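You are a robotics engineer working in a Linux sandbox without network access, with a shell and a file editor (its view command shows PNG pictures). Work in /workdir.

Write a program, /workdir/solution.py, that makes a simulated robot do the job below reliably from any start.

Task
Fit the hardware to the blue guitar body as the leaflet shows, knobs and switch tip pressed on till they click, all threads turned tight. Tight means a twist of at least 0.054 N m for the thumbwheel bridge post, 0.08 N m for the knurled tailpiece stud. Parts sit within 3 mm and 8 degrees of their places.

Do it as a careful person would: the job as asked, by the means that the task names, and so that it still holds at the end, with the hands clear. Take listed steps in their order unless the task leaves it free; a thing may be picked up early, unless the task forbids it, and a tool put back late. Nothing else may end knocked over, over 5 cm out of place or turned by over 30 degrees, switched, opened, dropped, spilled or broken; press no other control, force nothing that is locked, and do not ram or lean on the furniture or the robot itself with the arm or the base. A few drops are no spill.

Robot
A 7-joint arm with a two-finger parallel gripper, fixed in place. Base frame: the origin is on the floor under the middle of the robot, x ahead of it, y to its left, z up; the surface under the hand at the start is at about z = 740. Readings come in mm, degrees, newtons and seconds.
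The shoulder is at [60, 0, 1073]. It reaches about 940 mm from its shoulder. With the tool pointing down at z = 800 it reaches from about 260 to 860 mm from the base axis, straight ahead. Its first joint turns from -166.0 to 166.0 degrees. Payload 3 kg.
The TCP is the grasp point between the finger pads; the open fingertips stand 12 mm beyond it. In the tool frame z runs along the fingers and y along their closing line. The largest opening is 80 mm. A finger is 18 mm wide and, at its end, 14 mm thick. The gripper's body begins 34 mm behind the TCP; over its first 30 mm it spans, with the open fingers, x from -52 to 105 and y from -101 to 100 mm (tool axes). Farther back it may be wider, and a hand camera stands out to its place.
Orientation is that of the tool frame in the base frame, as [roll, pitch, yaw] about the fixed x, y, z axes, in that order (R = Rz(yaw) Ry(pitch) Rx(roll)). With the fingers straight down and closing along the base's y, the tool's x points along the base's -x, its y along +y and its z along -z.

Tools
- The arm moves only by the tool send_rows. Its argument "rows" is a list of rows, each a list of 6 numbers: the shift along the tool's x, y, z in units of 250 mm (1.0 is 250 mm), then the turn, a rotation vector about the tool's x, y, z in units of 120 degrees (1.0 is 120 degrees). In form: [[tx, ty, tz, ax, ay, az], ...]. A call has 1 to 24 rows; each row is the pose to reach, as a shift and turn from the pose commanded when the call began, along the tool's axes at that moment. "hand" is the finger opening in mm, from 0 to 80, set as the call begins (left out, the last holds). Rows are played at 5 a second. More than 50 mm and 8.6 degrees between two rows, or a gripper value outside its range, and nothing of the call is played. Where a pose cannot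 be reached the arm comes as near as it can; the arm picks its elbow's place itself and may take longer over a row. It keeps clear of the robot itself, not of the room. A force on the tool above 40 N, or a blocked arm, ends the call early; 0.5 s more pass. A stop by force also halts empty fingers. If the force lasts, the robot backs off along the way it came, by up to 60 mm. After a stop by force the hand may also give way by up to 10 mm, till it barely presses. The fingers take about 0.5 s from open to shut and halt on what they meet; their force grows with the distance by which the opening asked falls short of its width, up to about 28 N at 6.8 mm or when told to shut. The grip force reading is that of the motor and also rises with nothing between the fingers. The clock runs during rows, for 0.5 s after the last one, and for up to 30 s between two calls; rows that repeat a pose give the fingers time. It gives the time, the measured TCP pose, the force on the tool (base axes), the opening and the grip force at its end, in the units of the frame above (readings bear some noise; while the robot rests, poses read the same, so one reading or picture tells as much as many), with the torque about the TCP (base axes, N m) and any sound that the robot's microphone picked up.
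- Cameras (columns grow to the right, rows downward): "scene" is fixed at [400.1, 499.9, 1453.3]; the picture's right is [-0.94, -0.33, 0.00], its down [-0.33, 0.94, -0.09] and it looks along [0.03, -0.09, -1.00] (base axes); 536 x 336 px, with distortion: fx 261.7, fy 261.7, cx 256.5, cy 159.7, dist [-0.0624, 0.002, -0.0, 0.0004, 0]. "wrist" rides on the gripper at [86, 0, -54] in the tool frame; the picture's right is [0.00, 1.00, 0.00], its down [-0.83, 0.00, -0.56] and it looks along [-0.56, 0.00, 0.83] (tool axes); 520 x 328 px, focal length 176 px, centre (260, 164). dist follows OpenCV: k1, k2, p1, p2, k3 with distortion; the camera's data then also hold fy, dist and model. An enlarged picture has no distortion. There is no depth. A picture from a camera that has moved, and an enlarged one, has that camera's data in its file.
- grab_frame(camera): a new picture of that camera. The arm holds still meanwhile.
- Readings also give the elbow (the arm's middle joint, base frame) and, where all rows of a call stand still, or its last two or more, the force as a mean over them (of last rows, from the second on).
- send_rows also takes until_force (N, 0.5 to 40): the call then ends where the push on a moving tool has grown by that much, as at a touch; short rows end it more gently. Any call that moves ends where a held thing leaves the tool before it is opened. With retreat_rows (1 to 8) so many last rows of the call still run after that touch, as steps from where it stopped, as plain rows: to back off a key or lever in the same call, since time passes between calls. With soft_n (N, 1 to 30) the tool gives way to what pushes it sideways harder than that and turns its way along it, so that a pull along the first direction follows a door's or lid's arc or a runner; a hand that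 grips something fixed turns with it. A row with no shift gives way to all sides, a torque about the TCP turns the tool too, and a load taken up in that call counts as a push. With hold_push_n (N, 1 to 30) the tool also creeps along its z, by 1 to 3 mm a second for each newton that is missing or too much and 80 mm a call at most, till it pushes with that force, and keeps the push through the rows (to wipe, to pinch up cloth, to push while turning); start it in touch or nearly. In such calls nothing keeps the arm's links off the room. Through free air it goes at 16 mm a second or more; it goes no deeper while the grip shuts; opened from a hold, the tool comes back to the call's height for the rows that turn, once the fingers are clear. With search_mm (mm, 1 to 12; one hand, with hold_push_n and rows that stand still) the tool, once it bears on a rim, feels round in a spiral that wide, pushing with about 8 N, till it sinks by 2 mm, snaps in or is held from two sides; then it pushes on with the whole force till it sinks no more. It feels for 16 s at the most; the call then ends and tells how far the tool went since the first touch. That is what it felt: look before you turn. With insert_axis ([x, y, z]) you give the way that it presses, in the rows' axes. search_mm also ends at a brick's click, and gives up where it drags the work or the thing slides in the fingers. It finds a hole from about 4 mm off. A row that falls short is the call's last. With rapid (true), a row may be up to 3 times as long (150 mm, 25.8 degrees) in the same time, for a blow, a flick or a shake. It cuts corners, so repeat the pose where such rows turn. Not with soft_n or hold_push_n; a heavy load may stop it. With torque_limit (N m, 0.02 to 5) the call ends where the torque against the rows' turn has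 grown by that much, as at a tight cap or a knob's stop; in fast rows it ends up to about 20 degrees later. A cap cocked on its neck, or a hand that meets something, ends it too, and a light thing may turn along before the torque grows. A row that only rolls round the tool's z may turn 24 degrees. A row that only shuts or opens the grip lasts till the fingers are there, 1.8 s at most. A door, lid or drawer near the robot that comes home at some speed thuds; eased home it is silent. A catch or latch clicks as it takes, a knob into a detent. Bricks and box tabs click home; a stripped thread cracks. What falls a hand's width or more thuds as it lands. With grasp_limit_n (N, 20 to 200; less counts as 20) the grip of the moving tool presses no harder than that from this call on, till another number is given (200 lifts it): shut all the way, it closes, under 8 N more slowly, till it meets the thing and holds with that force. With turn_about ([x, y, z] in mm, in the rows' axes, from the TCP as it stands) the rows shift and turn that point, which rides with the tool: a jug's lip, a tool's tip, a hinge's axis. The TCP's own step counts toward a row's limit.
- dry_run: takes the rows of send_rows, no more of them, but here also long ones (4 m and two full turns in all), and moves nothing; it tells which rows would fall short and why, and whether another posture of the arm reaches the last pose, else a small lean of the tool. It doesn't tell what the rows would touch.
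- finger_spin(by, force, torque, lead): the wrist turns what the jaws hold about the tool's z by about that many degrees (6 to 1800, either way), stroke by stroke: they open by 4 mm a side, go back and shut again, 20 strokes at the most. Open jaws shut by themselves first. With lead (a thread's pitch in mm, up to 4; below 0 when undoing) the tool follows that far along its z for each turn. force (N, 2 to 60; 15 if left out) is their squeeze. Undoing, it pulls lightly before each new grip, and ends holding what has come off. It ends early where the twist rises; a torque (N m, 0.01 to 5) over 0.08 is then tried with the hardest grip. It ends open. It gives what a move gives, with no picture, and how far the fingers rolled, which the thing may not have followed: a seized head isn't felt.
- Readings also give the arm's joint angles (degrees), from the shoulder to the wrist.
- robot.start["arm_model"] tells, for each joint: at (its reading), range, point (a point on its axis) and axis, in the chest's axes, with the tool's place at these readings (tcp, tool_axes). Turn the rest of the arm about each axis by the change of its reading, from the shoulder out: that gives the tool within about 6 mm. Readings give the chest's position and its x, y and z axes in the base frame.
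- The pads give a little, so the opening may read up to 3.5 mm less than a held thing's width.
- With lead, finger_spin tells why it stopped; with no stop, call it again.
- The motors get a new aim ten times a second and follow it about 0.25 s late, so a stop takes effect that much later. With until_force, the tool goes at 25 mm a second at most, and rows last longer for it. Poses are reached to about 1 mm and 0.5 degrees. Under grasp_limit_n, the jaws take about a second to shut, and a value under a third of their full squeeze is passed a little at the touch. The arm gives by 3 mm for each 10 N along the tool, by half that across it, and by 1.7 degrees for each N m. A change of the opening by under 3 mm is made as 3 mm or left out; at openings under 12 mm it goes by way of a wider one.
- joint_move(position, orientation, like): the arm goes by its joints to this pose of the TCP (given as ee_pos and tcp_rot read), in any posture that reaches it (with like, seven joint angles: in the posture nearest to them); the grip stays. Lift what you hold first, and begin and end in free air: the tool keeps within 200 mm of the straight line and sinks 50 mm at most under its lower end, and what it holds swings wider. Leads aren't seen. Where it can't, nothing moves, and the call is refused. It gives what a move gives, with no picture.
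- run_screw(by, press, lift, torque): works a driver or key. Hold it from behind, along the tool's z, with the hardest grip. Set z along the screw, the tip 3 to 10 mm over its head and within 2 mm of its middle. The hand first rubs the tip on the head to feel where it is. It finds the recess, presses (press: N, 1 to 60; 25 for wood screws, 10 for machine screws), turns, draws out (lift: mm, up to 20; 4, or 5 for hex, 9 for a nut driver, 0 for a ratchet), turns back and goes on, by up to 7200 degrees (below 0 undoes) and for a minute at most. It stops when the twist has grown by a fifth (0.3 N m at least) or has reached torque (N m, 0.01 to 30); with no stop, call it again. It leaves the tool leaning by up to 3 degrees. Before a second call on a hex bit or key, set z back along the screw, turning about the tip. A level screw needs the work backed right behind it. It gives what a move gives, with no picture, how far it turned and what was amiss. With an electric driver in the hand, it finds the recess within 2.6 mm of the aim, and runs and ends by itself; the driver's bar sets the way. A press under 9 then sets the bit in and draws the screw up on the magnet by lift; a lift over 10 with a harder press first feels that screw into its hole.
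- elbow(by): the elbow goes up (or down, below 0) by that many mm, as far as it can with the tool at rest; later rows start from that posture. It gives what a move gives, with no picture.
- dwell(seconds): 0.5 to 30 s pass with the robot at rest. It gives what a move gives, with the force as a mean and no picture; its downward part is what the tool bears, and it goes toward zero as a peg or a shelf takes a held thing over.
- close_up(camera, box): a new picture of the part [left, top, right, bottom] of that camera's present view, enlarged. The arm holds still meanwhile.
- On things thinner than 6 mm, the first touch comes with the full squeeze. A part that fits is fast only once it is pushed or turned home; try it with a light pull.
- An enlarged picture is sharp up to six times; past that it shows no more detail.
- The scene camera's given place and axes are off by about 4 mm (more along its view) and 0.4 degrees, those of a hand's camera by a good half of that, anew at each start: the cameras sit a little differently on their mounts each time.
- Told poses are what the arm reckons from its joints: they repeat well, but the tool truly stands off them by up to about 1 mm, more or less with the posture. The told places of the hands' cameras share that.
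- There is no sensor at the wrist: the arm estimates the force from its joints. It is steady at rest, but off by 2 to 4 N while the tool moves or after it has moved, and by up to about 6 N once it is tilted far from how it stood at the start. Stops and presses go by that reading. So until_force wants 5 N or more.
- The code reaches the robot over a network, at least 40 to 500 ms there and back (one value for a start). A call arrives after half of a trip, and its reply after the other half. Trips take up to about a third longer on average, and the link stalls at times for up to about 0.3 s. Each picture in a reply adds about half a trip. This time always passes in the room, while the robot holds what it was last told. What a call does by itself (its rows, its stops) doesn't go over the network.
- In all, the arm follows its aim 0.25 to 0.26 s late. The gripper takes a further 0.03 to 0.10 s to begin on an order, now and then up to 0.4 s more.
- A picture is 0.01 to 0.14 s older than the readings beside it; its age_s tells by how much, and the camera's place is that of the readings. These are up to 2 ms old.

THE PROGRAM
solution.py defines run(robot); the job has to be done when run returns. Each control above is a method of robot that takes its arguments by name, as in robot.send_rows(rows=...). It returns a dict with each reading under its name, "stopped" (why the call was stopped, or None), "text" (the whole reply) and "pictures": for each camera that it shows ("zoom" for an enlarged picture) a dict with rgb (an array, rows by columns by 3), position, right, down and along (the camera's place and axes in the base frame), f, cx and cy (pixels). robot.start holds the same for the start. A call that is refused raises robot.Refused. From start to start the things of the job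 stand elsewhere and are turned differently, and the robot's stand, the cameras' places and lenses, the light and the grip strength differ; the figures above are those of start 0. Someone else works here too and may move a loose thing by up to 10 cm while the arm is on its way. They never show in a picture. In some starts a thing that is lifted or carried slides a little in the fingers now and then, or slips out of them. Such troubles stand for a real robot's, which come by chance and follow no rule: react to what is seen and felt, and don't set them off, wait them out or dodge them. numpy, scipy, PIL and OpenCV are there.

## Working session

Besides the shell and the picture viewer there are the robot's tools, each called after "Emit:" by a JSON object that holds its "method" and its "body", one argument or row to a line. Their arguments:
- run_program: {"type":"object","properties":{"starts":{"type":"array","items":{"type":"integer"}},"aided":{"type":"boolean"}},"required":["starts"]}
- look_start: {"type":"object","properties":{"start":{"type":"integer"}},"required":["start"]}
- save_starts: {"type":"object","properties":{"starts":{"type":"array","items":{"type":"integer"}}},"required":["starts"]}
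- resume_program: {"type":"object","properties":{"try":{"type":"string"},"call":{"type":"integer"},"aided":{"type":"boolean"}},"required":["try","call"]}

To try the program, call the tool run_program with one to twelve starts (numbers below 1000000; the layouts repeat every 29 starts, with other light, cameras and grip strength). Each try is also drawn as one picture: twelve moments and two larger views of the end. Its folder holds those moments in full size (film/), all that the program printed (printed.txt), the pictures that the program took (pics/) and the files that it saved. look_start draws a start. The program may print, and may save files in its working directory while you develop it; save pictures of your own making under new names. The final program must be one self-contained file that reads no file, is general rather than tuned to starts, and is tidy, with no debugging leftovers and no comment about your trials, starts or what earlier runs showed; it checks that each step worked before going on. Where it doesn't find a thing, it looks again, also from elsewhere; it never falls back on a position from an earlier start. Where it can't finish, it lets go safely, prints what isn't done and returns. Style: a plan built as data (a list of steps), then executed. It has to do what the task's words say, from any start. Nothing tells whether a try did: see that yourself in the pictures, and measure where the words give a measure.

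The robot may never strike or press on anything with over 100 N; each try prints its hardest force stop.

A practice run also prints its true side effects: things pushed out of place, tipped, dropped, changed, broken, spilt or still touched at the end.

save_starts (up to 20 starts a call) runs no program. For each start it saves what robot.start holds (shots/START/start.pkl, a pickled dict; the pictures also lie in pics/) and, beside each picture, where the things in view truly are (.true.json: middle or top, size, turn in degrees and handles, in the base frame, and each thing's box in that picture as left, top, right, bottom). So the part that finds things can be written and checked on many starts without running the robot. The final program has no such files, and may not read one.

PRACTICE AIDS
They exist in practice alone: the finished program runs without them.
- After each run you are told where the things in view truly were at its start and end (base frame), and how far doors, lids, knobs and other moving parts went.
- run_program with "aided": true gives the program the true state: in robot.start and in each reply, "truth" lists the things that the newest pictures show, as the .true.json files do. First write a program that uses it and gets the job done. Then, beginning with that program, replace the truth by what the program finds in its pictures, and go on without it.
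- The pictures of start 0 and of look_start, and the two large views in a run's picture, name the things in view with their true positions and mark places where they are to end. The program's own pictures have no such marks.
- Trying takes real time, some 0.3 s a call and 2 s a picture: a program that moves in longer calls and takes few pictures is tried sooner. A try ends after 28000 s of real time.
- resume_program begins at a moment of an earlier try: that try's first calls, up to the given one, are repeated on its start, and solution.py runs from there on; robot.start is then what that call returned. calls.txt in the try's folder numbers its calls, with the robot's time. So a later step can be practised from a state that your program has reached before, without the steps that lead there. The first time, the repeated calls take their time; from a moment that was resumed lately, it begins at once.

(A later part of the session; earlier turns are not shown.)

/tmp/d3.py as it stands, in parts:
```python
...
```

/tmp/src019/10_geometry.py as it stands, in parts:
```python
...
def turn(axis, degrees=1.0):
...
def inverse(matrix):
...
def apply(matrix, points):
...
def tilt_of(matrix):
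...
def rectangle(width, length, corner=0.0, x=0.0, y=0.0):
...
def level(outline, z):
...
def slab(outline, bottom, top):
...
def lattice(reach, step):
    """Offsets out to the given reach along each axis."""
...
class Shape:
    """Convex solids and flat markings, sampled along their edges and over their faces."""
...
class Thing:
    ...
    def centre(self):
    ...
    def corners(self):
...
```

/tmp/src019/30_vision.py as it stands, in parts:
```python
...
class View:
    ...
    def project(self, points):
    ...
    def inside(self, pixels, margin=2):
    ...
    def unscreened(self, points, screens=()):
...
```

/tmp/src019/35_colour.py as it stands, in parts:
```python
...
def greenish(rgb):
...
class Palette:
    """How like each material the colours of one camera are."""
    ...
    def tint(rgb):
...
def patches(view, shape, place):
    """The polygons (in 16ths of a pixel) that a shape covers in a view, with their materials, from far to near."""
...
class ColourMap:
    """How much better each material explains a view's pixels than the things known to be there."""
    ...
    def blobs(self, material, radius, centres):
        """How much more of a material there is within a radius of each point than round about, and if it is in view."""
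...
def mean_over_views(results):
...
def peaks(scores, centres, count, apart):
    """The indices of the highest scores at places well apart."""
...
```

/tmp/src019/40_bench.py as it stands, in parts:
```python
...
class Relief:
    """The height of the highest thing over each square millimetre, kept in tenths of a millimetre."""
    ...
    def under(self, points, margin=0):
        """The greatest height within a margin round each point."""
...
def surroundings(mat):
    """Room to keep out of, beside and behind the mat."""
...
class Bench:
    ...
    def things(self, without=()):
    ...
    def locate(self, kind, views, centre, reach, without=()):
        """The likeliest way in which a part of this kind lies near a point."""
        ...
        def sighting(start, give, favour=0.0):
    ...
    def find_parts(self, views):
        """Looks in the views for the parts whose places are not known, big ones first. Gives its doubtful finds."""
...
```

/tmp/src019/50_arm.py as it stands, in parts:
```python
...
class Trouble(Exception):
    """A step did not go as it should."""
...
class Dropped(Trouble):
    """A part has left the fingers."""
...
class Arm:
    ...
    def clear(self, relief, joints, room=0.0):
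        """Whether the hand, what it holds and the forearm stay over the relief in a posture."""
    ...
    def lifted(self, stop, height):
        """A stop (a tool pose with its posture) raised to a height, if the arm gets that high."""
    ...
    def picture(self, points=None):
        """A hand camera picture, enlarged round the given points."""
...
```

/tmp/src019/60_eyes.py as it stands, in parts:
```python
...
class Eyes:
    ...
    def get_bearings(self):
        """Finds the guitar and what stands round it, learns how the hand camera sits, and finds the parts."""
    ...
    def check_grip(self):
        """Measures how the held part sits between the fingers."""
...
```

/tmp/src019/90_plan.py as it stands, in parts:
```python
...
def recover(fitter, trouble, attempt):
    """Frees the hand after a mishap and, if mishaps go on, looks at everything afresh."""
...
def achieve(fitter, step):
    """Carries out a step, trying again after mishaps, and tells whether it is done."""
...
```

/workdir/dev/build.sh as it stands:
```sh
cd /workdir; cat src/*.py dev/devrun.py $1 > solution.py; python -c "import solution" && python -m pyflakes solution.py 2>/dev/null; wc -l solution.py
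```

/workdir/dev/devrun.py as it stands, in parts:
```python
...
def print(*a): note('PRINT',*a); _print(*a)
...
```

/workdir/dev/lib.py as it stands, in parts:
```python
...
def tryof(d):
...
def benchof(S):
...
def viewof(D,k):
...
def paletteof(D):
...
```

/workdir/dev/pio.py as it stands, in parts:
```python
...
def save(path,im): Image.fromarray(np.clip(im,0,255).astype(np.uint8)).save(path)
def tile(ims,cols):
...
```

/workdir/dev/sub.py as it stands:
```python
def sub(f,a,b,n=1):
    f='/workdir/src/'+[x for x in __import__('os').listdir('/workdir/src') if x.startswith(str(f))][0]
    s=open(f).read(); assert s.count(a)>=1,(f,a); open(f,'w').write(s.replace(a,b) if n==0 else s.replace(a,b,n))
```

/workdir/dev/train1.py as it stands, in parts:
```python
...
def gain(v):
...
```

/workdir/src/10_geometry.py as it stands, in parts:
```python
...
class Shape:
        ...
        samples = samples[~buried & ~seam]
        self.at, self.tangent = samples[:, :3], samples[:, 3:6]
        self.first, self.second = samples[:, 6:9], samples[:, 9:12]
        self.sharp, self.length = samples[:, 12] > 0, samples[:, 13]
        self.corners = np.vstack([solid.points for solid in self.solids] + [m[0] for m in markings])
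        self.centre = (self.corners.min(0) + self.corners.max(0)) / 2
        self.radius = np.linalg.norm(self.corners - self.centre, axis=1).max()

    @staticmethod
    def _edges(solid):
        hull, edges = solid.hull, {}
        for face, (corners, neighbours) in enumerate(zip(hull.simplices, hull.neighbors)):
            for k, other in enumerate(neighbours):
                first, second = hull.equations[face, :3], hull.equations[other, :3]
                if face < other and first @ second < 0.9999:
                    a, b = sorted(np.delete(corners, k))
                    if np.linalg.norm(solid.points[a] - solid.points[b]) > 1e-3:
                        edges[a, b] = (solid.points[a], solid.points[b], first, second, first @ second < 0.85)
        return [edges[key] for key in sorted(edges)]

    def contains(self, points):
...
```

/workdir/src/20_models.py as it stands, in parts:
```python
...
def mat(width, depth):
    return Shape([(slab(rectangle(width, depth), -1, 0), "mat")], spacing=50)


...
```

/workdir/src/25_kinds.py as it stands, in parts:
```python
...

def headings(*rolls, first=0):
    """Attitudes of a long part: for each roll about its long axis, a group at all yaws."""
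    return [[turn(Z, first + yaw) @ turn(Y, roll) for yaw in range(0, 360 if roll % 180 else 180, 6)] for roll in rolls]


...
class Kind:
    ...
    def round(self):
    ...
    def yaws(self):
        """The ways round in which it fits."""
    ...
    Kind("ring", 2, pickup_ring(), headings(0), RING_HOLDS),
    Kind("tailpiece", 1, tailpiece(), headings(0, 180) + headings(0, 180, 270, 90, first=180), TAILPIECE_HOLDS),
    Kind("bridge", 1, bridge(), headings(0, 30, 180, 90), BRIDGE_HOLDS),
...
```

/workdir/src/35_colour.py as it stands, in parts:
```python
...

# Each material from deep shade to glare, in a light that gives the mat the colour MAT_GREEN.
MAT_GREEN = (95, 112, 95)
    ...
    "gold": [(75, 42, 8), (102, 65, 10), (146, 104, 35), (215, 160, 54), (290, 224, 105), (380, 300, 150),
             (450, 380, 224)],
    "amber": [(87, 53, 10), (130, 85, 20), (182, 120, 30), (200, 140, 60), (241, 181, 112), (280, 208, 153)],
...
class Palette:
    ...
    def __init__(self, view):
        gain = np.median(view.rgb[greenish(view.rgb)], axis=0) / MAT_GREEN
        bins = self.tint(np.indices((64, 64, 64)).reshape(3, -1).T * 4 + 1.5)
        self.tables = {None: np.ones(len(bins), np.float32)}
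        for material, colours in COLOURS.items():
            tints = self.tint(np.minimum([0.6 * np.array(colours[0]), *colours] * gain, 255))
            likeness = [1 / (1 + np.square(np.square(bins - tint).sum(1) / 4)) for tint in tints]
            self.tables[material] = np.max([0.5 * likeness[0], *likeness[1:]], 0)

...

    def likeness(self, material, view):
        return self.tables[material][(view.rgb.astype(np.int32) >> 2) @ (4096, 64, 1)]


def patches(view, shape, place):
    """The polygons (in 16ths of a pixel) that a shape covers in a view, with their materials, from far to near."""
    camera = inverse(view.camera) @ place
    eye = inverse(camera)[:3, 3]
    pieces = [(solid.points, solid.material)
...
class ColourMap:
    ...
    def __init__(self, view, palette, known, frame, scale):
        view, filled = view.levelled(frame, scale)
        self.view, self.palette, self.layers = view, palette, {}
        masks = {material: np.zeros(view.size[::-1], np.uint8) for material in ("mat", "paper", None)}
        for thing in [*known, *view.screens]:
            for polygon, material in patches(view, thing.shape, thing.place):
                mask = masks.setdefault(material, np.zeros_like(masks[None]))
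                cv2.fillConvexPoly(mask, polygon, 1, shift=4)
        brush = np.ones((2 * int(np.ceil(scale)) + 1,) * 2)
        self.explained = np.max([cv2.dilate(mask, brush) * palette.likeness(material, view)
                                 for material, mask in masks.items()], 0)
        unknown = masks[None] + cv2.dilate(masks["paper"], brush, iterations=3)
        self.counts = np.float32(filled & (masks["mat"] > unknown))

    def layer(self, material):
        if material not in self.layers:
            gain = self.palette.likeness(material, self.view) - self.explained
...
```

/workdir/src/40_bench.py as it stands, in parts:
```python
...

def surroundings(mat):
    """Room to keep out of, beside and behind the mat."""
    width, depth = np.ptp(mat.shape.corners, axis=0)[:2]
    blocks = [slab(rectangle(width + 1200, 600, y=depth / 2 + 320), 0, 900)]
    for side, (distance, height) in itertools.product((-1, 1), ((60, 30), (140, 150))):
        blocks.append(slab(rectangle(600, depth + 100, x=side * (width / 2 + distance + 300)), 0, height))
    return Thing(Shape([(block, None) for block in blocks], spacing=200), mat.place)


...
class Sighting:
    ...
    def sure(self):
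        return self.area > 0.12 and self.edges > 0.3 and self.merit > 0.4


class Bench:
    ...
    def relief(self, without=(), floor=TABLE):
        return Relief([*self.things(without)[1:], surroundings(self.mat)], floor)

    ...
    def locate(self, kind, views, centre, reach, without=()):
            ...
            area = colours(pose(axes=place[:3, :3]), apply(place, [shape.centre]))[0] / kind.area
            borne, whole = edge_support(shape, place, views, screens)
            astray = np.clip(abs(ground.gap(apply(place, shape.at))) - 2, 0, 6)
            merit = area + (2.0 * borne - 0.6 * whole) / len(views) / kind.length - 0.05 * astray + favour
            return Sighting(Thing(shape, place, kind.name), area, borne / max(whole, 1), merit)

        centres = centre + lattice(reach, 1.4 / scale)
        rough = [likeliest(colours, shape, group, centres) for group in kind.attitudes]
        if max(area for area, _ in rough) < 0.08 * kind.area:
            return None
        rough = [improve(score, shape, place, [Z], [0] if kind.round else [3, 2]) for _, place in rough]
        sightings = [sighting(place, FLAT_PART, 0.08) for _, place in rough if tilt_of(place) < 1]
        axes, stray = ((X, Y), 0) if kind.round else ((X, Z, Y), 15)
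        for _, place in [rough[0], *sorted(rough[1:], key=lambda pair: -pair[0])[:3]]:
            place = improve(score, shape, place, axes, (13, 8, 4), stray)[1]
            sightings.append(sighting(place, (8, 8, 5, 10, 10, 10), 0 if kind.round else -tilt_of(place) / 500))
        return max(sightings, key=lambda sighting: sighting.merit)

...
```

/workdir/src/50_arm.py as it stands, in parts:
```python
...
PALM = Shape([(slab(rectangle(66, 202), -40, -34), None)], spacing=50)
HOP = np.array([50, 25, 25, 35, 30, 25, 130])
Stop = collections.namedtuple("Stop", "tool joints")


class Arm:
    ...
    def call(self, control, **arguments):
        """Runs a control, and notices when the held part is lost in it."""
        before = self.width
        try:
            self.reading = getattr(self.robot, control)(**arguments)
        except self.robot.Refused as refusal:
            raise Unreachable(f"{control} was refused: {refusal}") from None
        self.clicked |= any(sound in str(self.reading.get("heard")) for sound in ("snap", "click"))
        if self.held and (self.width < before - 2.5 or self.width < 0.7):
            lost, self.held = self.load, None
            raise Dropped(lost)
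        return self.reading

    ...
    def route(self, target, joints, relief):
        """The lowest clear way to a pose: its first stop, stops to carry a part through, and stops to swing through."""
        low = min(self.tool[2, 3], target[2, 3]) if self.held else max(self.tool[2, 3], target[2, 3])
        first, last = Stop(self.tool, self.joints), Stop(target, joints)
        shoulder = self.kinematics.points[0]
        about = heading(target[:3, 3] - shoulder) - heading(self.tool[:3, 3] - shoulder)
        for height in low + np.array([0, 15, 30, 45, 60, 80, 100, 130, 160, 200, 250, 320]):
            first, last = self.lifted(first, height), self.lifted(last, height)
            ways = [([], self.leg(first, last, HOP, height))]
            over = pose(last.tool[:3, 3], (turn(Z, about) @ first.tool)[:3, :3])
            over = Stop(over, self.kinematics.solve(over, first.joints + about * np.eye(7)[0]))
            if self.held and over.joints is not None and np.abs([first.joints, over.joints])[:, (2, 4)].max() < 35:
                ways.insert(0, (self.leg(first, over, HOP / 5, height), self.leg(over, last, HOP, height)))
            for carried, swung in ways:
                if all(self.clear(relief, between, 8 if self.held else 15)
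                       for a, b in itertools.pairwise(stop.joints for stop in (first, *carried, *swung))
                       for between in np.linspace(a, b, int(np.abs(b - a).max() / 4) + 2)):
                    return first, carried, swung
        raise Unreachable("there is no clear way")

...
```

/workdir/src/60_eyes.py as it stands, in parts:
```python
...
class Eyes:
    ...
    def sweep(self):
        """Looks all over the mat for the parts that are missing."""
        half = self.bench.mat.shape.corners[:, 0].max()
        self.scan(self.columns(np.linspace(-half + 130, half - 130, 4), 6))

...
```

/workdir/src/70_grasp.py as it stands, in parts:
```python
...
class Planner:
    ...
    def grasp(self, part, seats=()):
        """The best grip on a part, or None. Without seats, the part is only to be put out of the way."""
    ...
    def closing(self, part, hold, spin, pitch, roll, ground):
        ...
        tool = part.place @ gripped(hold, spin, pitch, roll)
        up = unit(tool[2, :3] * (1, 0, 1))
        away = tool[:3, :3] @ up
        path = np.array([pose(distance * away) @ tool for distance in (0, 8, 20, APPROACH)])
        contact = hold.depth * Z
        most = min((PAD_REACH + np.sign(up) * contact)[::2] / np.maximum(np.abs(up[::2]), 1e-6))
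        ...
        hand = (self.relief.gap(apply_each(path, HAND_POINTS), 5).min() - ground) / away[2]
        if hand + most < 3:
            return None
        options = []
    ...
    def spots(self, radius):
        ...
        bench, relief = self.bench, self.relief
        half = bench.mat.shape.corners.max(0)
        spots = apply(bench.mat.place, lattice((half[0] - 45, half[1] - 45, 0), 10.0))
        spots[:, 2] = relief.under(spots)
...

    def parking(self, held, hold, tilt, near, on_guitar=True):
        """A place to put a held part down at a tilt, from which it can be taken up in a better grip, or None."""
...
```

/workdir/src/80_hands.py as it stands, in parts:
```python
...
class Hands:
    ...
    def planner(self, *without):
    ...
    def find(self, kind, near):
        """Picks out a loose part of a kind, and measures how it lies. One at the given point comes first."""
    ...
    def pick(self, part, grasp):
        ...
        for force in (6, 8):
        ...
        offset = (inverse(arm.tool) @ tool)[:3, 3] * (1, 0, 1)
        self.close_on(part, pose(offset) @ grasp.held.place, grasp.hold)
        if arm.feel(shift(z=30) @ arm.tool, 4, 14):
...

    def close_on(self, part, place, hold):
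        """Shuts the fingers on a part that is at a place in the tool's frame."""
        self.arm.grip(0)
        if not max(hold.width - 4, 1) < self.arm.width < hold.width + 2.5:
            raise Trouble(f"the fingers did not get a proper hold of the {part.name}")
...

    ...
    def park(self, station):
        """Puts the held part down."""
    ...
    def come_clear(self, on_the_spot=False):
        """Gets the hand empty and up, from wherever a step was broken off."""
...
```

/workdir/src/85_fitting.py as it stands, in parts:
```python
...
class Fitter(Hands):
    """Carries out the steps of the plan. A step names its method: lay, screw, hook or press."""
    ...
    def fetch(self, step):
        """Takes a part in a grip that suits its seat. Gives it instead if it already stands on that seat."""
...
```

View /tmp/o.png

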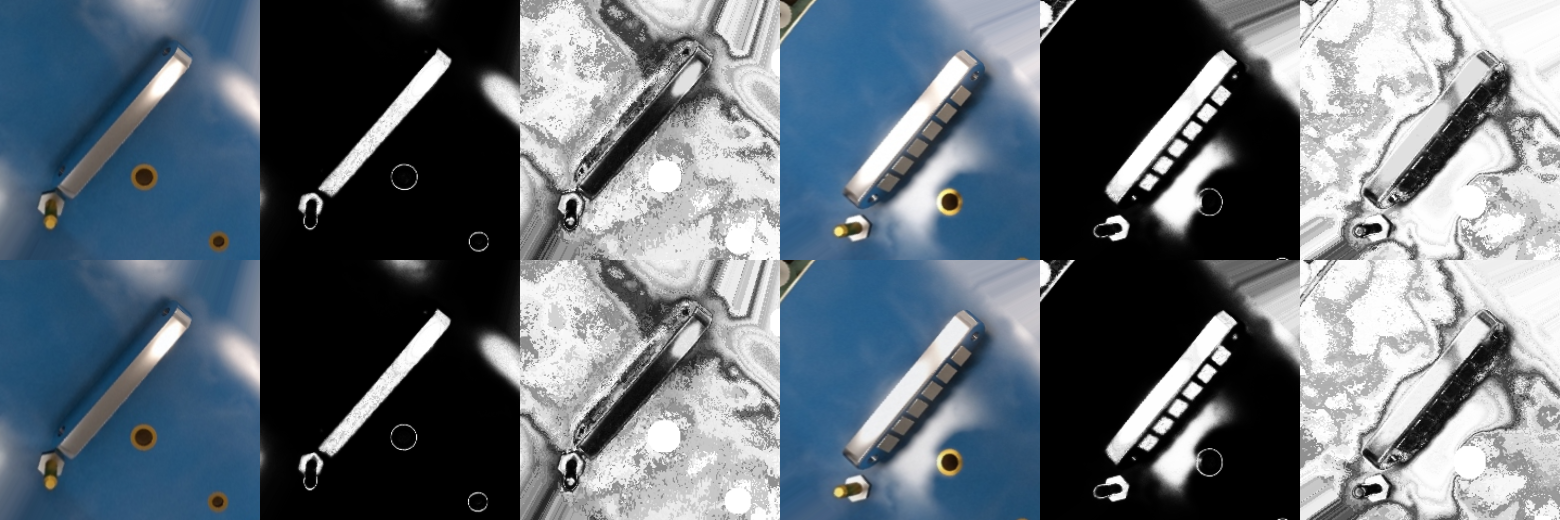

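```bash
cd /workdir && ls dev; cat > /tmp/e3.py <<'EOF'
exec(open('/workdir/dev/sub.py').read())
# attitudes
sub(25,'''def headings(*rolls, first=0):
    """Attitudes of a long part: for each roll about its long axis, a group at all yaws."""
    return [[turn(Z, first + yaw) @ turn(Y, roll) for yaw in range(0, 360 if roll % 180 else 180, 6)] for roll in rolls]
''','''def headings(*rolls, symmetric=True):
    """Attitudes of a long part: for each roll about its long axis, groups with the yaws of half a turn."""
    return [[turn(Z, first + yaw) @ turn(Y, roll) for yaw in range(0, 180, 6)]
            for roll in rolls for first in ((0,) if symmetric and roll % 180 == 0 else (0, 180))]
''')
sub(25,'''headings(0, 180) + headings(0, 180, 270, 90, first=180)''','''headings(0, 180, 270, 90, symmetric=False)''')
sub(40,'''self.area > 0.12 and self.edges > 0.3 and self.merit > 0.4''','''self.merit > 0.4 and self.edges > (0.3 if self.area > 0.12 else 0.5)''')
sub(40,'''            sightings.append(sighting(place, (8, 8, 5, 10, 10, 10), 0 if kind.round else -tilt_of(place) / 500))
''','''            rarity = 0 if kind.round else np.interp(tilt_of(place), (0, 30, 100, 180), (0, 0.06, 0.08, 0.3))
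            sightings.append(sighting(place, (8, 8, 5, 10, 10, 10), -rarity))
''')
# beside the mat
sub(20,'''    return Shape([(slab(rectangle(width, depth), -1, 0), "mat")], spacing=50)
''','''    """With the strips of table top on both sides of it, where a part may also get to."""
    strips = [(level(rectangle(110, depth, x=side * (width / 2 + 55)), 0), Z, material)
              for side in (1, -1) for material in ("mat", "table")]
    return Shape([(slab(rectangle(width, depth), -1, 0), "mat")], strips, spacing=50)
''')
sub(35,'''        return self.tables[material][(view.rgb.astype(np.int32) >> 2) @ (4096, 64, 1)]
''','''        return self.tables[material][(view.rgb.astype(np.int32) >> 2) @ (4096, 64, 1)]

    def plainness(self, view, where):
        """How like the usual colour of a region each pixel is."""
        tints = self.tint(view.rgb.reshape(-1, 3).astype(float)).reshape(view.rgb.shape)
        return self.nearness(tints, np.median(tints[where], axis=0)) if where.any() else 0.0
''')
sub(35,'''            likeness = [1 / (1 + np.square(np.square(bins - tint).sum(1) / 4)) for tint in tints]
''','''            likeness = [self.nearness(bins, tint) for tint in tints]
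''')
sub(35,'''    def likeness(self, material, view):''','''    @staticmethod
    def nearness(tints, tint):
        return 1 / (1 + np.square(np.square(tints - tint).sum(-1) / 4))

    def likeness(self, material, view):''')
sub(35,'''for material in ("mat", "paper", None)}''','''for material in ("mat", "table", "paper", None)}''')
sub(35,'''        self.explained = np.max([cv2.dilate(mask, brush) * palette.likeness(material, view)
                                 for material, mask in masks.items()], 0)
        unknown = masks[None] + cv2.dilate(masks["paper"], brush, iterations=3)
        self.counts = np.float32(filled & (masks["mat"] > unknown))
''','''        unknown = masks[None] + cv2.dilate(masks["paper"], brush, iterations=3)
        self.counts, table = np.float32(filled & (masks["mat"] > unknown)), masks.pop("table")
        fits = [cv2.dilate(mask, brush) * palette.likeness(material, view) for material, mask in masks.items()]
        self.explained = np.max([*fits, table * palette.plainness(view, table * self.counts > 0)], 0).astype(np.float32)
''')
sub(40,'''def surroundings(mat):
    """Room to keep out of, beside and behind the mat."""
    width, depth = np.ptp(mat.shape.corners, axis=0)[:2]
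    blocks = [slab(rectangle(width + 1200, 600, y=depth / 2 + 320), 0, 900)]
    for side, (distance, height) in itertools.product((-1, 1), ((60, 30), (140, 150))):
        blocks.append(slab(rectangle(600, depth + 100, x=side * (width / 2 + distance + 300)), 0, height))
''','''def surroundings(mat, parts=()):
    """Room to keep out of, beside and behind the mat. It leaves out the places of parts that lie beside the mat."""
    width, depth = np.ptp(mat.shape.solids[0].points, axis=0)[:2]
    blocks = [slab(rectangle(width + 1200, 600, y=depth / 2 + 320), 0, 900)]
    for side in (-1, 1):
        out = max([0] + [side * apply(inverse(mat.place), part.centre)[0] for part in parts])
        for edge, height in ((max(width / 2 + 60, out + 40), 30), (max(width / 2 + 140, out + 85), 150)):
            blocks.append(slab(rectangle(600, depth + 100, x=side * (edge + 300)), 0, height))
''')
sub(40,'''surroundings(self.mat)], floor)''','''surroundings(self.mat, self.loose)], floor)''')
sub(70,'''        half = bench.mat.shape.corners.max(0)
''','''        half = bench.mat.shape.solids[0].points.max(0)
''')
sub(60,'''np.linspace(-half + 130, half - 130, 4), 6))''','''np.linspace(-half + 140, half - 140, 5), 6))''')
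# grips
sub(70,'''        if hand + most < 3:''','''        if hand + most < 1.5:''')
sub(80,'''grasp.held.place, grasp.hold)''','''grasp.held.place, grasp.hold, 5 if grasp.parking else 2.5)''')
sub(80,'''    def close_on(self, part, place, hold):
        """Shuts the fingers on a part that is at a place in the tool's frame."""''','''    def close_on(self, part, place, hold, slack=2.5):
        """Shuts the fingers on a part at a place in the tool's frame. Askew, it may be wider by the slack."""''')
sub(80,'''< hold.width + 2.5:''','''< hold.width + slack:''')
sub(50,'''        if self.held and (self.width < before - 2.5 or self.width < 0.7):
            lost, self.held = self.load, None
            raise Dropped(lost)
''','''        if self.held and self.width < 0.7:
            lost, self.held = self.load, None
            raise Dropped(lost)
        if self.held and self.width < before - 2.5:
            raise Trouble(f"the {self.held.name} has turned in the fingers")
''')
sub(50,'''        first, last = Stop(self.tool, self.joints), Stop(target, joints)
        shoulder''','''        ends = Stop(self.tool, self.joints), Stop(target, joints)
        rooms = (8 + 0.6 * abs(self.held.centre[0]), 8) if self.held else (15,)
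        shoulder''')
sub(50,'''        for height in low + np.array([0, 15, 30, 45, 60, 80, 100, 130, 160, 200, 250, 320]):
            first, last = self.lifted(first, height), self.lifted(last, height)
''','''        for room, height in itertools.product(rooms, low + np.array(RISES)):
            first, last = (self.lifted(stop, height) for stop in (ends if height == low else (first, last)))
''')
sub(50,'''                if all(self.clear(relief, between, 8 if self.held else 15)
''','''                if all(self.clear(relief, between, room)
''')
sub(50,'''HOP = np.array([50, 25, 25, 35, 30, 25, 130])
''','''HOP = np.array([50, 25, 25, 35, 30, 25, 130])
RISES = 0, 15, 30, 45, 60, 80, 100, 130, 160, 200, 250, 320
''')
EOF
python /tmp/e3.py; grep -n 'mat.shape' src/*.py dev/*.py | cut -c1-170
```

```text
ba.py
base0.py
build.sh
collect.py
collect2.py
devrun.py
exp1.py
exp2.py
exp3.py
exp4.py
exp5.py
exp6.py
expbase.py
final.sh
find.sh
furn.pkl
lib.py
loc.sh
near.py
pio.py
see.py
stops.sh
sub.py
sum.sh
t_find.py
t_furn.py
t_grasp.py
t_leaf.py
t_loc.py
t_locrep.py
t_mat.py
t_plan.py
t_show.py
train0.py
train1.pkl
train1.py
train2.py
truth.py
src/40_bench.py:52:    width, depth = np.ptp(mat.shape.solids[0].points, axis=0)[:2]
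src/40_bench.py:212:        width, depth = np.ptp(self.mat.shape.corners, axis=0)[:2]
src/60_eyes.py:133:        front = self.bench.mat.shape.corners[:, 1].min() + 25
src/60_eyes.py:147:        half = self.bench.mat.shape.corners[:, 0].max()
src/70_grasp.py:217:        half = bench.mat.shape.solids[0].points.max(0)
dev/devrun.py:38:    return dict(mat=(b.mat.place,np.ptp(b.mat.shape.corners,axis=0)[:2]),guitar=b.guitar,others=[(t.name,t.place.copy(),BOARDS.index(t.shape) if t.name==
dev/t_furn.py:7:    out[s]=(b.mat.place,np.ptp(b.mat.shape.corners,axis=0)[:2],b.guitar,[(t.place,t.name,BOARDS.index(t.shape) if t.name=='board' else -1) for t in b.othe
```

```bash
cd /workdir && sed -i 's/np.ptp(b.mat.shape.corners,axis=0)/np.ptp(b.mat.shape.solids[0].points,axis=0)/' dev/devrun.py dev/t_furn.py; cat dev/t_loc.py dev/loc.sh dev/t_locrep.py | cut -c1-260; grep -h 'found\|missing\|inspect' runs/021_start27/notes.txt | tail -8;  grep -h 'found\|missing\|inspect' runs/021_start20/notes.txt | tail -8
```

```text
exec(open('/workdir/dev/lib.py').read())
cv2.setNumThreads(1)
rng=np.random.default_rng(0); only=os.environ.get('K','').split(',')
for s in map(int,sys.argv[1:]):
    D=loadrun(s); b=loadbench(s,D); R=[]; t0=time.time()
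    b.loose=[Thing(KINDS[n].shape,P,n) for n,P in pickle.load(open(f'/tmp/loose{s}.pkl','rb'))]
    b.loose=[p for p in b.loose if p.name=='tip' or cmp(p,truths(D))[0]<12]
    for t,P in D['parts']:
        if only!=[''] and t['name'] not in only: continue
        k=KINDS[KN[t['name']]]; c=np.array(t['centre'])
        g=b.locate(k,P,c+rng.uniform(-3,3,3),(7,7,9),[p for p in b.loose if p.name==k.name and np.linalg.norm(p.centre-c)<14])
        R.append((t,g and (g.part.place,g.part.centre-c,g.area,g.edges,g.merit)))
    pickle.dump((R,time.time()-t0),open(f'/tmp/loc{s}.pkl','wb'))
export OMP_NUM_THREADS=1; python dev/t_loc.py 0 1 2 3 5 6 8 & python dev/t_loc.py 9 10 13 15 16 18 19; wait; python dev/t_locrep.py
exec(open('/workdir/dev/lib.py').read())
from collections import defaultdict
E=defaultdict(list); ims=[]; T=0
for s in RUN:
    R,dt=pickle.load(open(f'/tmp/loc{s}.pkl','rb')); T+=dt; D=None
    bias=np.median([g[1] for t,g in R if g] or [[0,0,0]],0)
    for i,(t,g) in enumerate(R):
        if g: e=g[1]-bias; dtilt=tilt_of(g[0])-t['tilt']; dy=0 if KINDS[KN[t['name']]].round else (heading(g[0][:3,0])-t['yaw']+90)%180-90
        if not g or np.linalg.norm(e)>2 or abs(dtilt)>5:
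            print(s,t['name'],'tilt',round(t['tilt']),*(['got %.0f'%tilt_of(g[0]),e.round(1),'a%.2f e%.2f m%.2f'%g[2:]] if g else ['none']))
            D=D or loadrun(s); V=[P for u,P in D['parts'] if u==t][0]
            im=np.hstack([cv2.resize(draw(v,[(KINDS[KN[t['name']]].shape,g[0])] if g else [],2),(310,196),interpolation=cv2.INTER_AREA) for v in V]); cv2.putText(im,f"{s} {t['name']}",(3,14),0,.5,(255,255,0)); ims.append(im)
        else: E[t['name']].append([*e,dtilt,*g[2:]])
for n,e in E.items(): e=np.array(e); print('%-7s'%n,len(e),'sd',e[:,:4].std(0).round(1),'mean z,tilt',e[:,2:4].mean(0).round(1),'min aem',e[:,4:].min(0).round(2))
print('time',round(T),'bad',len(ims))
if ims: save('/tmp/o.png',tile(ims[:21],3))
#75 p20 t106 found black knob [188 478 756] 0 1.32
#75 p20 t106 found black knob [180 422 756] 0 1.23
#75 p20 t106 found post [134 585 753] 0 1.83
#75 p20 t106 found stud [60 495 752] 0 1.73
#75 p20 t106 found post [205 636 762] 0 1.64
#75 p20 t106 found tip [618 -71 748] 0 1.38
#75 p20 t106 found stud [66 552 752] 179 1.88
#75 p20 t106 missing ()
#81 p20 t111 found gold knob [307 695 751] 20 1.35
#81 p20 t111 found black knob [229 390 751] 26 1.33
#81 p20 t111 found black knob [296 470 756] 0 0.91
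#81 p20 t111 found post [177 561 752] 0 1.83
#81 p20 t111 found post [235 568 761] 0 1.44
#81 p20 t111 found tip [686 -21 757] 0 1.27
#81 p20 t111 found stud [325 563 761] 3 1.2
#168 p44 t250 missing (stud)
```

```bash
cd /workdir && ls /tmp/loose*.pkl | wc -l; cat dev/t_find.py dev/find.sh | cut -c1-250; time sh dev/loc.sh 2>&1 | tail -40
```

```text
14
exec(open('/workdir/dev/lib.py').read())
cv2.setNumThreads(1)
for s in map(int,sys.argv[1:]):
    D=loadrun(s); b=loadbench(s,D); t0=time.time(); T=truths(D)
    b.find_parts(D['get']('tile1','tile-1'))
    print('start',s,len(b.loose),'of',len(T),round(time.time()-t0,1),[k.name for k in KINDS.values() if b.missing(k)])
    pickle.dump([(p.name,p.place) for p in b.loose],open(f'/tmp/loose{s}.pkl','wb'))
    for k,seeds,G in b.log:
        out=''; bad=b.missing(k)
        for (a,_),g in zip(seeds,G):
            if not g: continue
            d,t=cmp(g.part,T); out+=' |%s%.0f t%.0f/%s s%.2f a%.2f e%.2f m%.2f'%('*' if g.part in b.loose else ' ',d,tilt_of(g.part.place),t and round(t['tilt']),a/k.area,g.area,g.edges,g.merit)
            if g.part in b.loose and t and (d>5 or abs(tilt_of(g.part.place)-t['tilt'])>20): bad=True
        if bad: print('  %-8s'%k.name[:8],out)
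export OMP_NUM_THREADS=1; python dev/t_find.py 0 1 2 3 5 6 8 > /tmp/a.txt & python dev/t_find.py 9 10 13 15 16 18 19 > /tmp/b.txt; wait; cat /tmp/a.txt /tmp/b.txt
0 wash tilt 0 got 0 [2.  0.1 0.1] a0.68 e0.79 m1.67
3 bridge tilt 18 got 23 [-0.8  0.4  0.3] a0.65 e0.60 m1.12
hbC     14 sd [0.5 0.5 0.3 0.5] mean z,tilt [ 0.2 -0.1] min aem [0.78 0.48 1.2 ]
hbB     14 sd [0.5 0.6 0.3 0.7] mean z,tilt [0.5 0.3] min aem [0.74 0.51 1.16]
ring    28 sd [0.5 0.6 0.4 0.3] mean z,tilt [-0.3  0. ] min aem [0.75 0.6  1.2 ]
kG      28 sd [0.3 0.4 0.2 0.1] mean z,tilt [ 0.2 -0. ] min aem [0.55 0.53 1.24]
post    28 sd [0.3 0.4 0.4 0.2] mean z,tilt [0.1 0.1] min aem [0.39 0.54 0.92]
stud    28 sd [0.4 0.3 0.3 0.4] mean z,tilt [-0.2  0.1] min aem [0.43 0.56 1.33]
kB      28 sd [0.3 0.4 0.2 0.2] mean z,tilt [0.2 0.1] min aem [0.22 0.58 0.95]
tail    14 sd [0.4 0.3 0.4 0.3] mean z,tilt [-0.5  0.1] min aem [0.64 0.39 0.85]
bridge  13 sd [0.4 0.3 0.4 1.1] mean z,tilt [-0.3  0.3] min aem [0.54 0.44 0.95]
wash    13 sd [0.4 0.4 0.2 0.7] mean z,tilt [-0.1  0.2] min aem [0.32 0.68 1.18]
tip     3 sd [0.4 0.7 0.2 0.2] mean z,tilt [0.1 0.2] min aem [0.92 0.8  1.96]
time 248 bad 2
real	2m12.748s
user	4m17.685s
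sys	0m2.606s
```

```bash
cd /workdir && cat > /tmp/d2.py <<'EOF'
exec(open('/workdir/dev/lib.py').read())
def note(*a): print('   ',*a)
def test(run,ks,name,P,state=-1):
    D=tryof(run); S=D['pics'][state][3]; b=benchof(S); b.palette=paletteof(D); P=np.array(P,float); kind=KINDS[name]
    V=[viewof(D,k) for k in ks]; print(run,ks,'mat frame',apply(inverse(b.mat.place),P).round(),b.mat.shape.solids[0].points.max(0).round())
    width, depth = np.ptp(b.mat.shape.corners, axis=0)[:2]
    spots = apply(b.mat.place, lattice((width / 2, depth / 2, 0), 2.0)); spots[:, 2] = Relief(b.things(b.loose + b.fitted)[1:], TABLE).under(spots); spots = spots[spots[:, 2] < TABLE + GUITAR_HEIGHT + 3]
    if kind.round:
        frames = [spots[view.inside(view.project(spots)[0])] for view in V]
        maps = [ColourMap(view, b.palette, b.things(), frame, 1.0) for view, frame in zip(V, frames) if len(frame)>100]
        centres = spots + kind.shape.centre[2] * Z; R=[m.blobs(kind.shape.solids[0].material,kind.shape.radius,centres) for m in maps]; sc=mean_over_views(R)
        near=np.flatnonzero(np.linalg.norm((centres-P)[:,:2],axis=1)<8); k=near[sc[near].argmax()]
        print(' true',sc[k].round(3),[r[:,k].round(2).tolist() for r in R if r[1,k]>0]); print(' peaks',[(apply(inverse(b.mat.place),centres[j]).round().astype(int).tolist(),round(float(sc[j]),3),int(sum(r[1,j] for r in R))) for j in peaks(sc,centres,10,16)])
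    t=time.time(); d=b.find_parts(V); print(' doubts',[(p.name,p.centre.round().tolist()) for p in d[:5]],round(time.time()-t))
if __name__=='__main__':
  test('021_start20',range(11,21),'stud',(324,430,748))
  test('021_start20',range(21,45),'stud',(324,430,748))
  test('022_start23',range(30,33),'tailpiece',(774,346,746),31)
EOF
OMP_NUM_THREADS=1 python /tmp/d2.py
```

```text
021_start20 range(11, 21) mat frame [-261. -206.    8.] [483. 336.   0.]
 true 0.048 [[0.0, 1.0], [0.03999999910593033, 1.0], [0.10999999940395355, 1.0]]
 peaks [([-264, -208, 12], 0.048, 3), ([-456, -30, 12], 0.03, 2), ([274, -34, 21], 0.015, 2), ([272, -256, 29], 0.013, 1), ([256, -36, 21], 0.011, 2), ([266, -270, 21], 0.008, 2), ([322, -114, 21], 0.008, 3), ([248, -204, 21], 0.007, 2), ([-230, 8, 55], 0.007, 2), ([-310, -188, 21], 0.006, 2)]
 doubts [] 4
021_start20 range(21, 45) mat frame [-261. -206.    8.] [483. 336.   0.]
 true 0.044 [[0.029999999329447746, 1.0], [0.05000000074505806, 1.0], [0.03999999910593033, 1.0], [0.029999999329447746, 1.0], [0.029999999329447746, 1.0]]
 peaks [([-266, -208, 12], 0.044, 5), ([-296, 226, 12], 0.031, 1), ([98, -154, 55], 0.029, 2), ([100, -152, 12], 0.025, 2), ([72, -124, 39], 0.021, 2), ([-284, 212, 12], 0.019, 1), ([-456, -36, 12], 0.019, 2), ([72, -94, 39], 0.016, 2), ([-458, -20, 12], 0.013, 3), ([250, -116, 21], 0.013, 5)]
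 doubts [] 5
022_start23 range(30, 33) mat frame [-486.  129.    6.] [479. 304.   0.]
    found tailpiece [774. 346. 746.] 0 1.17
 doubts [] 3
```

```bash
cd /workdir && cat > /tmp/d4.py <<'EOF'
exec(open('/workdir/dev/lib.py').read())
run='021_start20'; D=tryof(run); S=D['pics'][-1][3]; b=benchof(S); b.palette=paletteof(D); P=np.array([324,430,748.]); kind=KINDS['stud']
print([(p.name,p.centre.round().tolist()) for p in b.loose if np.linalg.norm(p.centre-P)<70])
C=apply(b.mat.place,(-264,-208,12))
for ks in (range(11,21),range(21,45),(14,),(15,),(14,15)):
    s=b.locate(kind,[viewof(D,k) for k in ks],C,(8,8,10)); print(ks,s and (s.part.centre.round(1),round(tilt_of(s.part.place)),np.round([s.area,s.edges,s.merit],2)))
ims=[]
for k in (13,14,15,24,25,26):
    v=viewof(D,k); m=ColourMap(v,b.palette,b.things(),box(P,30,30,10),3.0)
    g=lambda a:np.repeat(np.uint8(np.clip(a,0,1)*255)[...,None],3,2)
    ims+=[cv2.resize(x,(200,200)) for x in (m.view.rgb,g(b.palette.likeness('gold',m.view)),g(m.explained),g(m.counts))]
save('/tmp/o.png',tile(ims,8))
EOF
OMP_NUM_THREADS=1 python /tmp/d4.py
```

```text
[('black knob', [296.0, 470.0, 756.0])]
range(11, 21) None
range(21, 45) None
(14,) (array([323.3, 430.1, 748.3]), 89, array([0.14, 0.37, 0.34]))
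(15,) (array([324.8, 429.8, 744.9]), 90, array([0.34, 0.49, 0.59]))
(14, 15) (array([323.9, 429.9, 746.2]), 90, array([0.24, 0.42, 0.6 ]))
```

View /tmp/o.png

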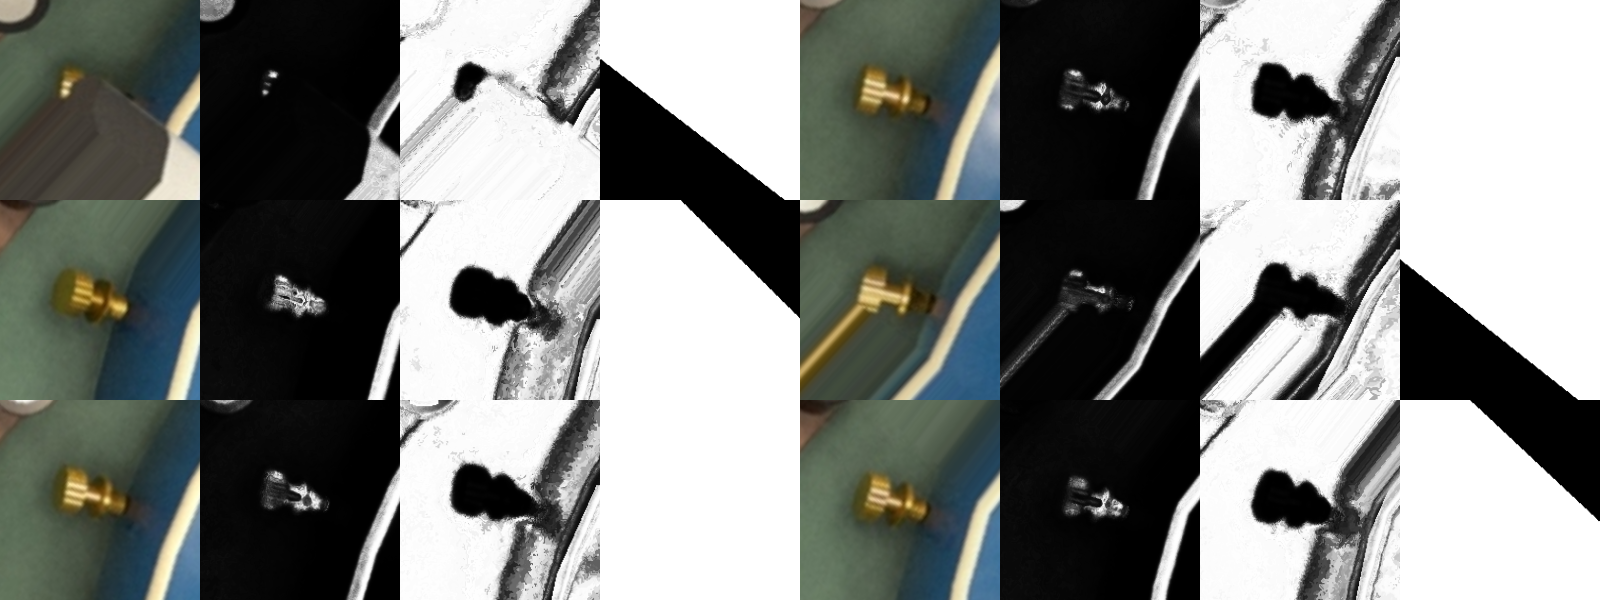

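```bash
cd /workdir && cat > /tmp/d5.py <<'EOF'
exec(open('/workdir/dev/lib.py').read())
from scipy.cluster.vq import kmeans2
# gold pixels that the palette misses, over many runs
A=[]; tot=0
for d in sorted(glob.glob('/workdir/runs/018_*')+glob.glob('/workdir/runs/021_*')):
    run=d.split('/')[-1]; D=tryof(run); pal=paletteof(D); v0=viewof(D,1); gain=np.median(v0.rgb[greenish(v0.rgb)],axis=0)/MAT_GREEN
    S=D['pics'][21][3] if len(D['pics'])>21 else D['pics'][-1][3]; b=benchof(S)
    T=[p for p in b.loose if p.name in('stud','tailpiece')]
    if run=='021_start20': b.palette=pal; T.append(b.locate(KINDS['stud'],[viewof(D,14),viewof(D,15)],np.array([324,430,748.]),(8,8,10)).part)
    out=[]
    for p in T:
        L=[]
        for k in range(11,21):
            v=viewof(D,k)
            if not v.inside(v.project(p.centre)[0],25) or not v.unscreened(p.centre[None],[t for t in b.things()[1:] if t is not p and t.name in('guitar',)]).all(): continue
            m=np.zeros(v.size[::-1],np.uint8)
            for poly,_ in patches(v,p.shape,p.place): cv2.fillConvexPoly(m,poly,1,shift=4)
            m=cv2.erode(m,np.ones((3,3)))>0; l=pal.likeness('gold',v)[m]; L+=list(l)
            c=v.rgb[m][l<0.4]; c=c[(c[:,0]>1.5*c[:,2])&(c.max(1)<250)]/gain; A+=list(c[::max(1,len(c)//150)])
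        out.append('%s T%.0f %.2f'%(p.name[:4],tilt_of(p.place),np.mean(L) if L else -1))
    print(run,gain.round(2),out)
A=np.array(A); t=Palette.tint(A); c,l=kmeans2(t.astype(float),8,seed=1,minit='++')
for k in range(8): print(np.median(A[l==k],0).round(),(l==k).mean().round(2))
EOF
OMP_NUM_THREADS=1 python /tmp/d5.py
```

```text
018_start11 [0.85 0.89 0.86] ['tail T0 0.67', 'stud T0 0.64', 'stud T0 0.63']
018_start12 [0.92 0.94 0.94] ['tail T0 0.73', 'stud T0 0.86', 'stud T0 0.69']
018_start14 [0.93 0.99 1.03] ['tail T14 0.76', 'stud T0 0.68', 'stud T0 0.75']
018_start17 [0.89 0.93 0.96] ['tail T9 0.72', 'stud T0 0.72', 'stud T0 0.72']
018_start18 [0.71 0.72 0.74] ['tail T5 0.72', 'stud T0 0.81', 'stud T0 0.84']
018_start4 [0.94 0.98 0.98] ['tail T9 0.76', 'stud T0 0.77', 'stud T0 0.72']
018_start7 [0.94 0.94 0.89] ['tail T0 0.59', 'stud T0 0.69', 'stud T0 0.61']
018_start9 [1.06 1.06 1.06] ['tail T0 0.73', 'stud T0 0.60', 'stud T0 0.70']
021_start20 [0.99 0.99 0.96] ['tail T0 0.68', 'stud T3 0.53', 'stud T89 0.24']
021_start21 [0.98 0.97 0.98] ['tail T0 0.65', 'stud T0 0.69', 'stud T0 0.63']
021_start23 [0.92 0.9  0.88] ['tail T35 0.55', 'stud T0 0.77', 'stud T0 0.69']
021_start24 [1.11 1.1  1.05] ['tail T7 0.68', 'stud T0 0.60', 'stud T6 0.71']
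021_start26 [1.01 0.98 0.95] ['tail T85 0.64', 'stud T0 0.64', 'stud T0 0.62']
021_start27 [1.03 1.08 1.11] ['tail T0 0.74', 'stud T0 0.91', 'stud T179 0.49']
[120.  81.   5.] 0.09
[209. 181. 115.] 0.18
[165. 130.  63.] 0.27
[107.  74.  32.] 0.17
[114.  87.  18.] 0.1
[79. 67. 27.] 0.12
[78. 39.  0.] 0.03
[53. 22.  0.] 0.03
```

```bash
cd /workdir && cat > /tmp/e4.py <<'EOF'
exec(open('/workdir/dev/sub.py').read())
sub(35,'''             (450, 380, 224)],''','''             (450, 380, 224), (80, 66, 22), (116, 88, 16), (165, 125, 30)],''')
sub(35,'''# Each material from deep shade to glare, in a light that gives the mat the colour MAT_GREEN.''','''# Each material from deep shade to glare, in a light that gives the mat the colour MAT_GREEN. Gold also mirrors the mat.''')
sub(40,'''< 0.08 * kind.area''','''< 0.05 * kind.area''')
EOF
python /tmp/e4.py; OMP_NUM_THREADS=1 python /tmp/d5.py | sed -n '9p;11p;14p'; OMP_NUM_THREADS=1 python /tmp/d2.py | grep -v 'true\|peaks'; OMP_NUM_THREADS=1 python /tmp/d3.py
```

```text
021_start20 [0.99 0.99 0.96] ['tail T0 0.68', 'stud T3 0.53', 'stud T89 0.44']
021_start23 [0.92 0.9  0.88] ['tail T35 0.64', 'stud T0 0.77', 'stud T0 0.69']
021_start27 [1.03 1.08 1.11] ['tail T0 0.75', 'stud T0 0.92', 'stud T179 0.55']
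021_start20 range(11, 21) mat frame [-261. -206.    8.] [483. 336.   0.]
 doubts [('stud', [324.0, 430.0, 747.0])] 4
021_start20 range(21, 45) mat frame [-261. -206.    8.] [483. 336.   0.]
 doubts [('stud', [323.0, 430.0, 748.0]), ('stud', [324.0, 430.0, 747.0])] 10
022_start23 range(30, 33) mat frame [-486.  129.    6.] [479. 304.   0.]
    found tailpiece [774. 346. 746.] 0 1.22
 doubts [] 3
(31, 32) [428.4 451.4 791. ] 89 [0.14 0.61 0.5 ]
(36, 37) [428.3 451.1 791.3] 89 [0.14 0.63 0.51]
(41, 42) [428.2 451.5 791. ] 91 [0.14 0.64 0.48]
(46, 47) [428.2 451.3 791.1] 90 [0.13 0.62 0.46]
```

```bash
cd /workdir && cat > dev/exp6.py <<'EOF'


def _run(robot):
    F=Fitter(robot); F.eyes.get_bearings(); arm,b=F.arm,F.bench
    for p in [p for p in b.loose if p.name in('bridge','tailpiece') and tilt_of(p.place)>25]:
        step=[s for s in PLAN if s.part==p.name][0]
        for a in range(3):
            try:
                F.whim=0.7*a; F.fetch(step); note('FETCHED',p.name); F.eyes.check_grip(); F.come_clear(); break
            except Trouble as t: recover(F,t,a)
    F.whim=0
    p=F.find(KINDS['washer'],np.zeros(3)); g=F.planner(p).grasp(p); F.pick(p,g); F.park(g.parking); note('PARKED',g.parking.place[:3,3].round())
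    note('washer',achieve(F,PLAN[14]))
    arm.picture()
EOF
sh dev/build.sh dev/exp6.py
```

```text
2645 solution.py
```

Emit:
{"method": "run_program", "body": {
  "starts": [24,23]
}}

```text
start 24: the program ran to its end; ended at 416 s after 275 calls; force stops 0; side effects: none; picture: runs/024_start24/film.png
truly, at the start (base frame, mm): blue guitar body middle [533.0, 376.0, 771.0], turned -46.0 degrees; cream humbucker middle [712.0, 169.0, 763.0], turned -43.0 degrees; pickup ring middle [790.0, 226.0, 752.0], turned -45.0 degrees; black humbucker middle [735.0, 38.0, 763.0], turned -152.0 degrees; pickup ring middle [876.0, 182.0, 753.0], turned -14.0 degrees; guitar bridge middle [435.0, 638.0, 747.0], turned 145.0 degrees; gold tailpiece middle [290.0, 614.0, 761.0], turned 165.0 degrees; switch washer middle [661.0, 88.0, 758.0], turned -45.0 degrees; thumbwheel bridge post middle [319.0, 529.0, 752.0], turned -130.0 degrees; knurled tailpiece stud middle [260.0, 510.0, 761.0], turned 28.0 degrees; thumbwheel bridge post middle [392.0, 676.0, 761.0], turned -163.0 degrees; knurled tailpiece stud middle [164.0, 601.0, 761.0], turned 144.0 degrees; gold volume knob middle [215.0, 556.0, 756.0], turned 83.0 degrees; black tone knob middle [126.0, 562.0, 751.0], turned 156.0 degrees; gold volume knob middle [212.0, 619.0, 756.0], turned 132.0 degrees; black tone knob middle [292.0, 740.0, 753.0], turned -142.0 degrees
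truly, at the end (base frame, mm): blue guitar body middle [533.0, 376.0, 771.0], turned -46.0 degrees; cream humbucker middle [712.0, 169.0, 763.0], turned -43.0 degrees; pickup ring middle [790.0, 226.0, 752.0], turned -45.0 degrees; black humbucker middle [735.0, 38.0, 763.0], turned -152.0 degrees; pickup ring middle [876.0, 182.0, 753.0], turned -14.0 degrees; guitar bridge middle [434.0, 507.0, 790.0], turned -60.0 degrees; gold tailpiece middle [290.0, 614.0, 761.0], turned 165.0 degrees; switch washer middle [697.0, 340.0, 785.0], turned -24.0 degrees; thumbwheel bridge post middle [319.0, 529.0, 752.0], turned -130.0 degrees; knurled tailpiece stud middle [260.0, 510.0, 761.0], turned 28.0 degrees; thumbwheel bridge post middle [392.0, 676.0, 761.0], turned -163.0 degrees; knurled tailpiece stud middle [164.0, 601.0, 761.0], turned 144.0 degrees; gold volume knob middle [215.0, 556.0, 756.0], turned 83.0 degrees; black tone knob middle [126.0, 562.0, 751.0], turned 156.0 degrees; gold volume knob middle [212.0, 619.0, 756.0], turned 132.0 degrees; black tone knob middle [292.0, 740.0, 753.0], turned -142.0 degrees

start 23: the program ran to its end; ended at 362 s after 266 calls; force stops 1, the hardest at 40 N; side effects: none; picture: runs/024_start23/film.png
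truly, at the start (base frame, mm): blue guitar body middle [541.0, -102.0, 771.0], turned -89.0 degrees; cream humbucker middle [503.0, -399.0, 763.0], turned -90.0 degrees; pickup ring middle [629.0, -389.0, 752.0], turned 171.0 degrees; black humbucker middle [522.0, -522.0, 760.0], turned 75.0 degrees; pickup ring middle [646.0, -517.0, 751.0], turned 44.0 degrees; guitar bridge middle [653.0, 177.0, 755.0], turned -25.0 degrees; gold tailpiece middle [684.0, 316.0, 750.0], turned -103.0 degrees; switch washer middle [430.0, -405.0, 758.0], turned -90.0 degrees; thumbwheel bridge post middle [641.0, 255.0, 761.0], turned 161.0 degrees; knurled tailpiece stud middle [418.0, 161.0, 761.0], turned -67.0 degrees; thumbwheel bridge post middle [434.0, 222.0, 761.0], turned 3.0 degrees; knurled tailpiece stud middle [492.0, 298.0, 761.0], turned 87.0 degrees; gold volume knob middle [573.0, 233.0, 756.0], turned 47.0 degrees; black tone knob middle [440.0, 322.0, 747.0], turned -32.0 degrees; gold volume knob middle [572.0, 325.0, 752.0], turned -1.0 degrees; black tone knob middle [476.0, 175.0, 756.0], turned 70.0 degrees
truly, at the end (base frame, mm): blue guitar body middle [541.0, -102.0, 771.0], turned -89.0 degrees; cream humbucker middle [503.0, -399.0, 763.0], turned -90.0 degrees; pickup ring middle [629.0, -389.0, 752.0], turned 171.0 degrees; black humbucker middle [522.0, -522.0, 760.0], turned 75.0 degrees; pickup ring middle [646.0, -517.0, 751.0], turned 44.0 degrees; guitar bridge middle [653.0, 177.0, 755.0], turned -25.0 degrees; gold tailpiece middle [767.0, 161.0, 746.0], turned -75.0 degrees; switch washer middle [638.0, -240.0, 785.0], turned 157.0 degrees; thumbwheel bridge post middle [641.0, 255.0, 761.0], turned 161.0 degrees; knurled tailpiece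 stud middle [418.0, 161.0, 761.0], turned -67.0 degrees; thumbwheel bridge post middle [434.0, 222.0, 761.0], turned 3.0 degrees; knurled tailpiece stud middle [492.0, 298.0, 761.0], turned 87.0 degrees; gold volume knob middle [573.0, 233.0, 756.0], turned 46.0 degrees; black tone knob middle [440.0, 322.0, 747.0], turned -32.0 degrees; gold volume knob middle [572.0, 325.0, 752.0], turned -1.0 degrees; black tone knob middle [476.0, 175.0, 756.0], turned 70.0 degrees
Trouble: the washer does not sit as it should.
```

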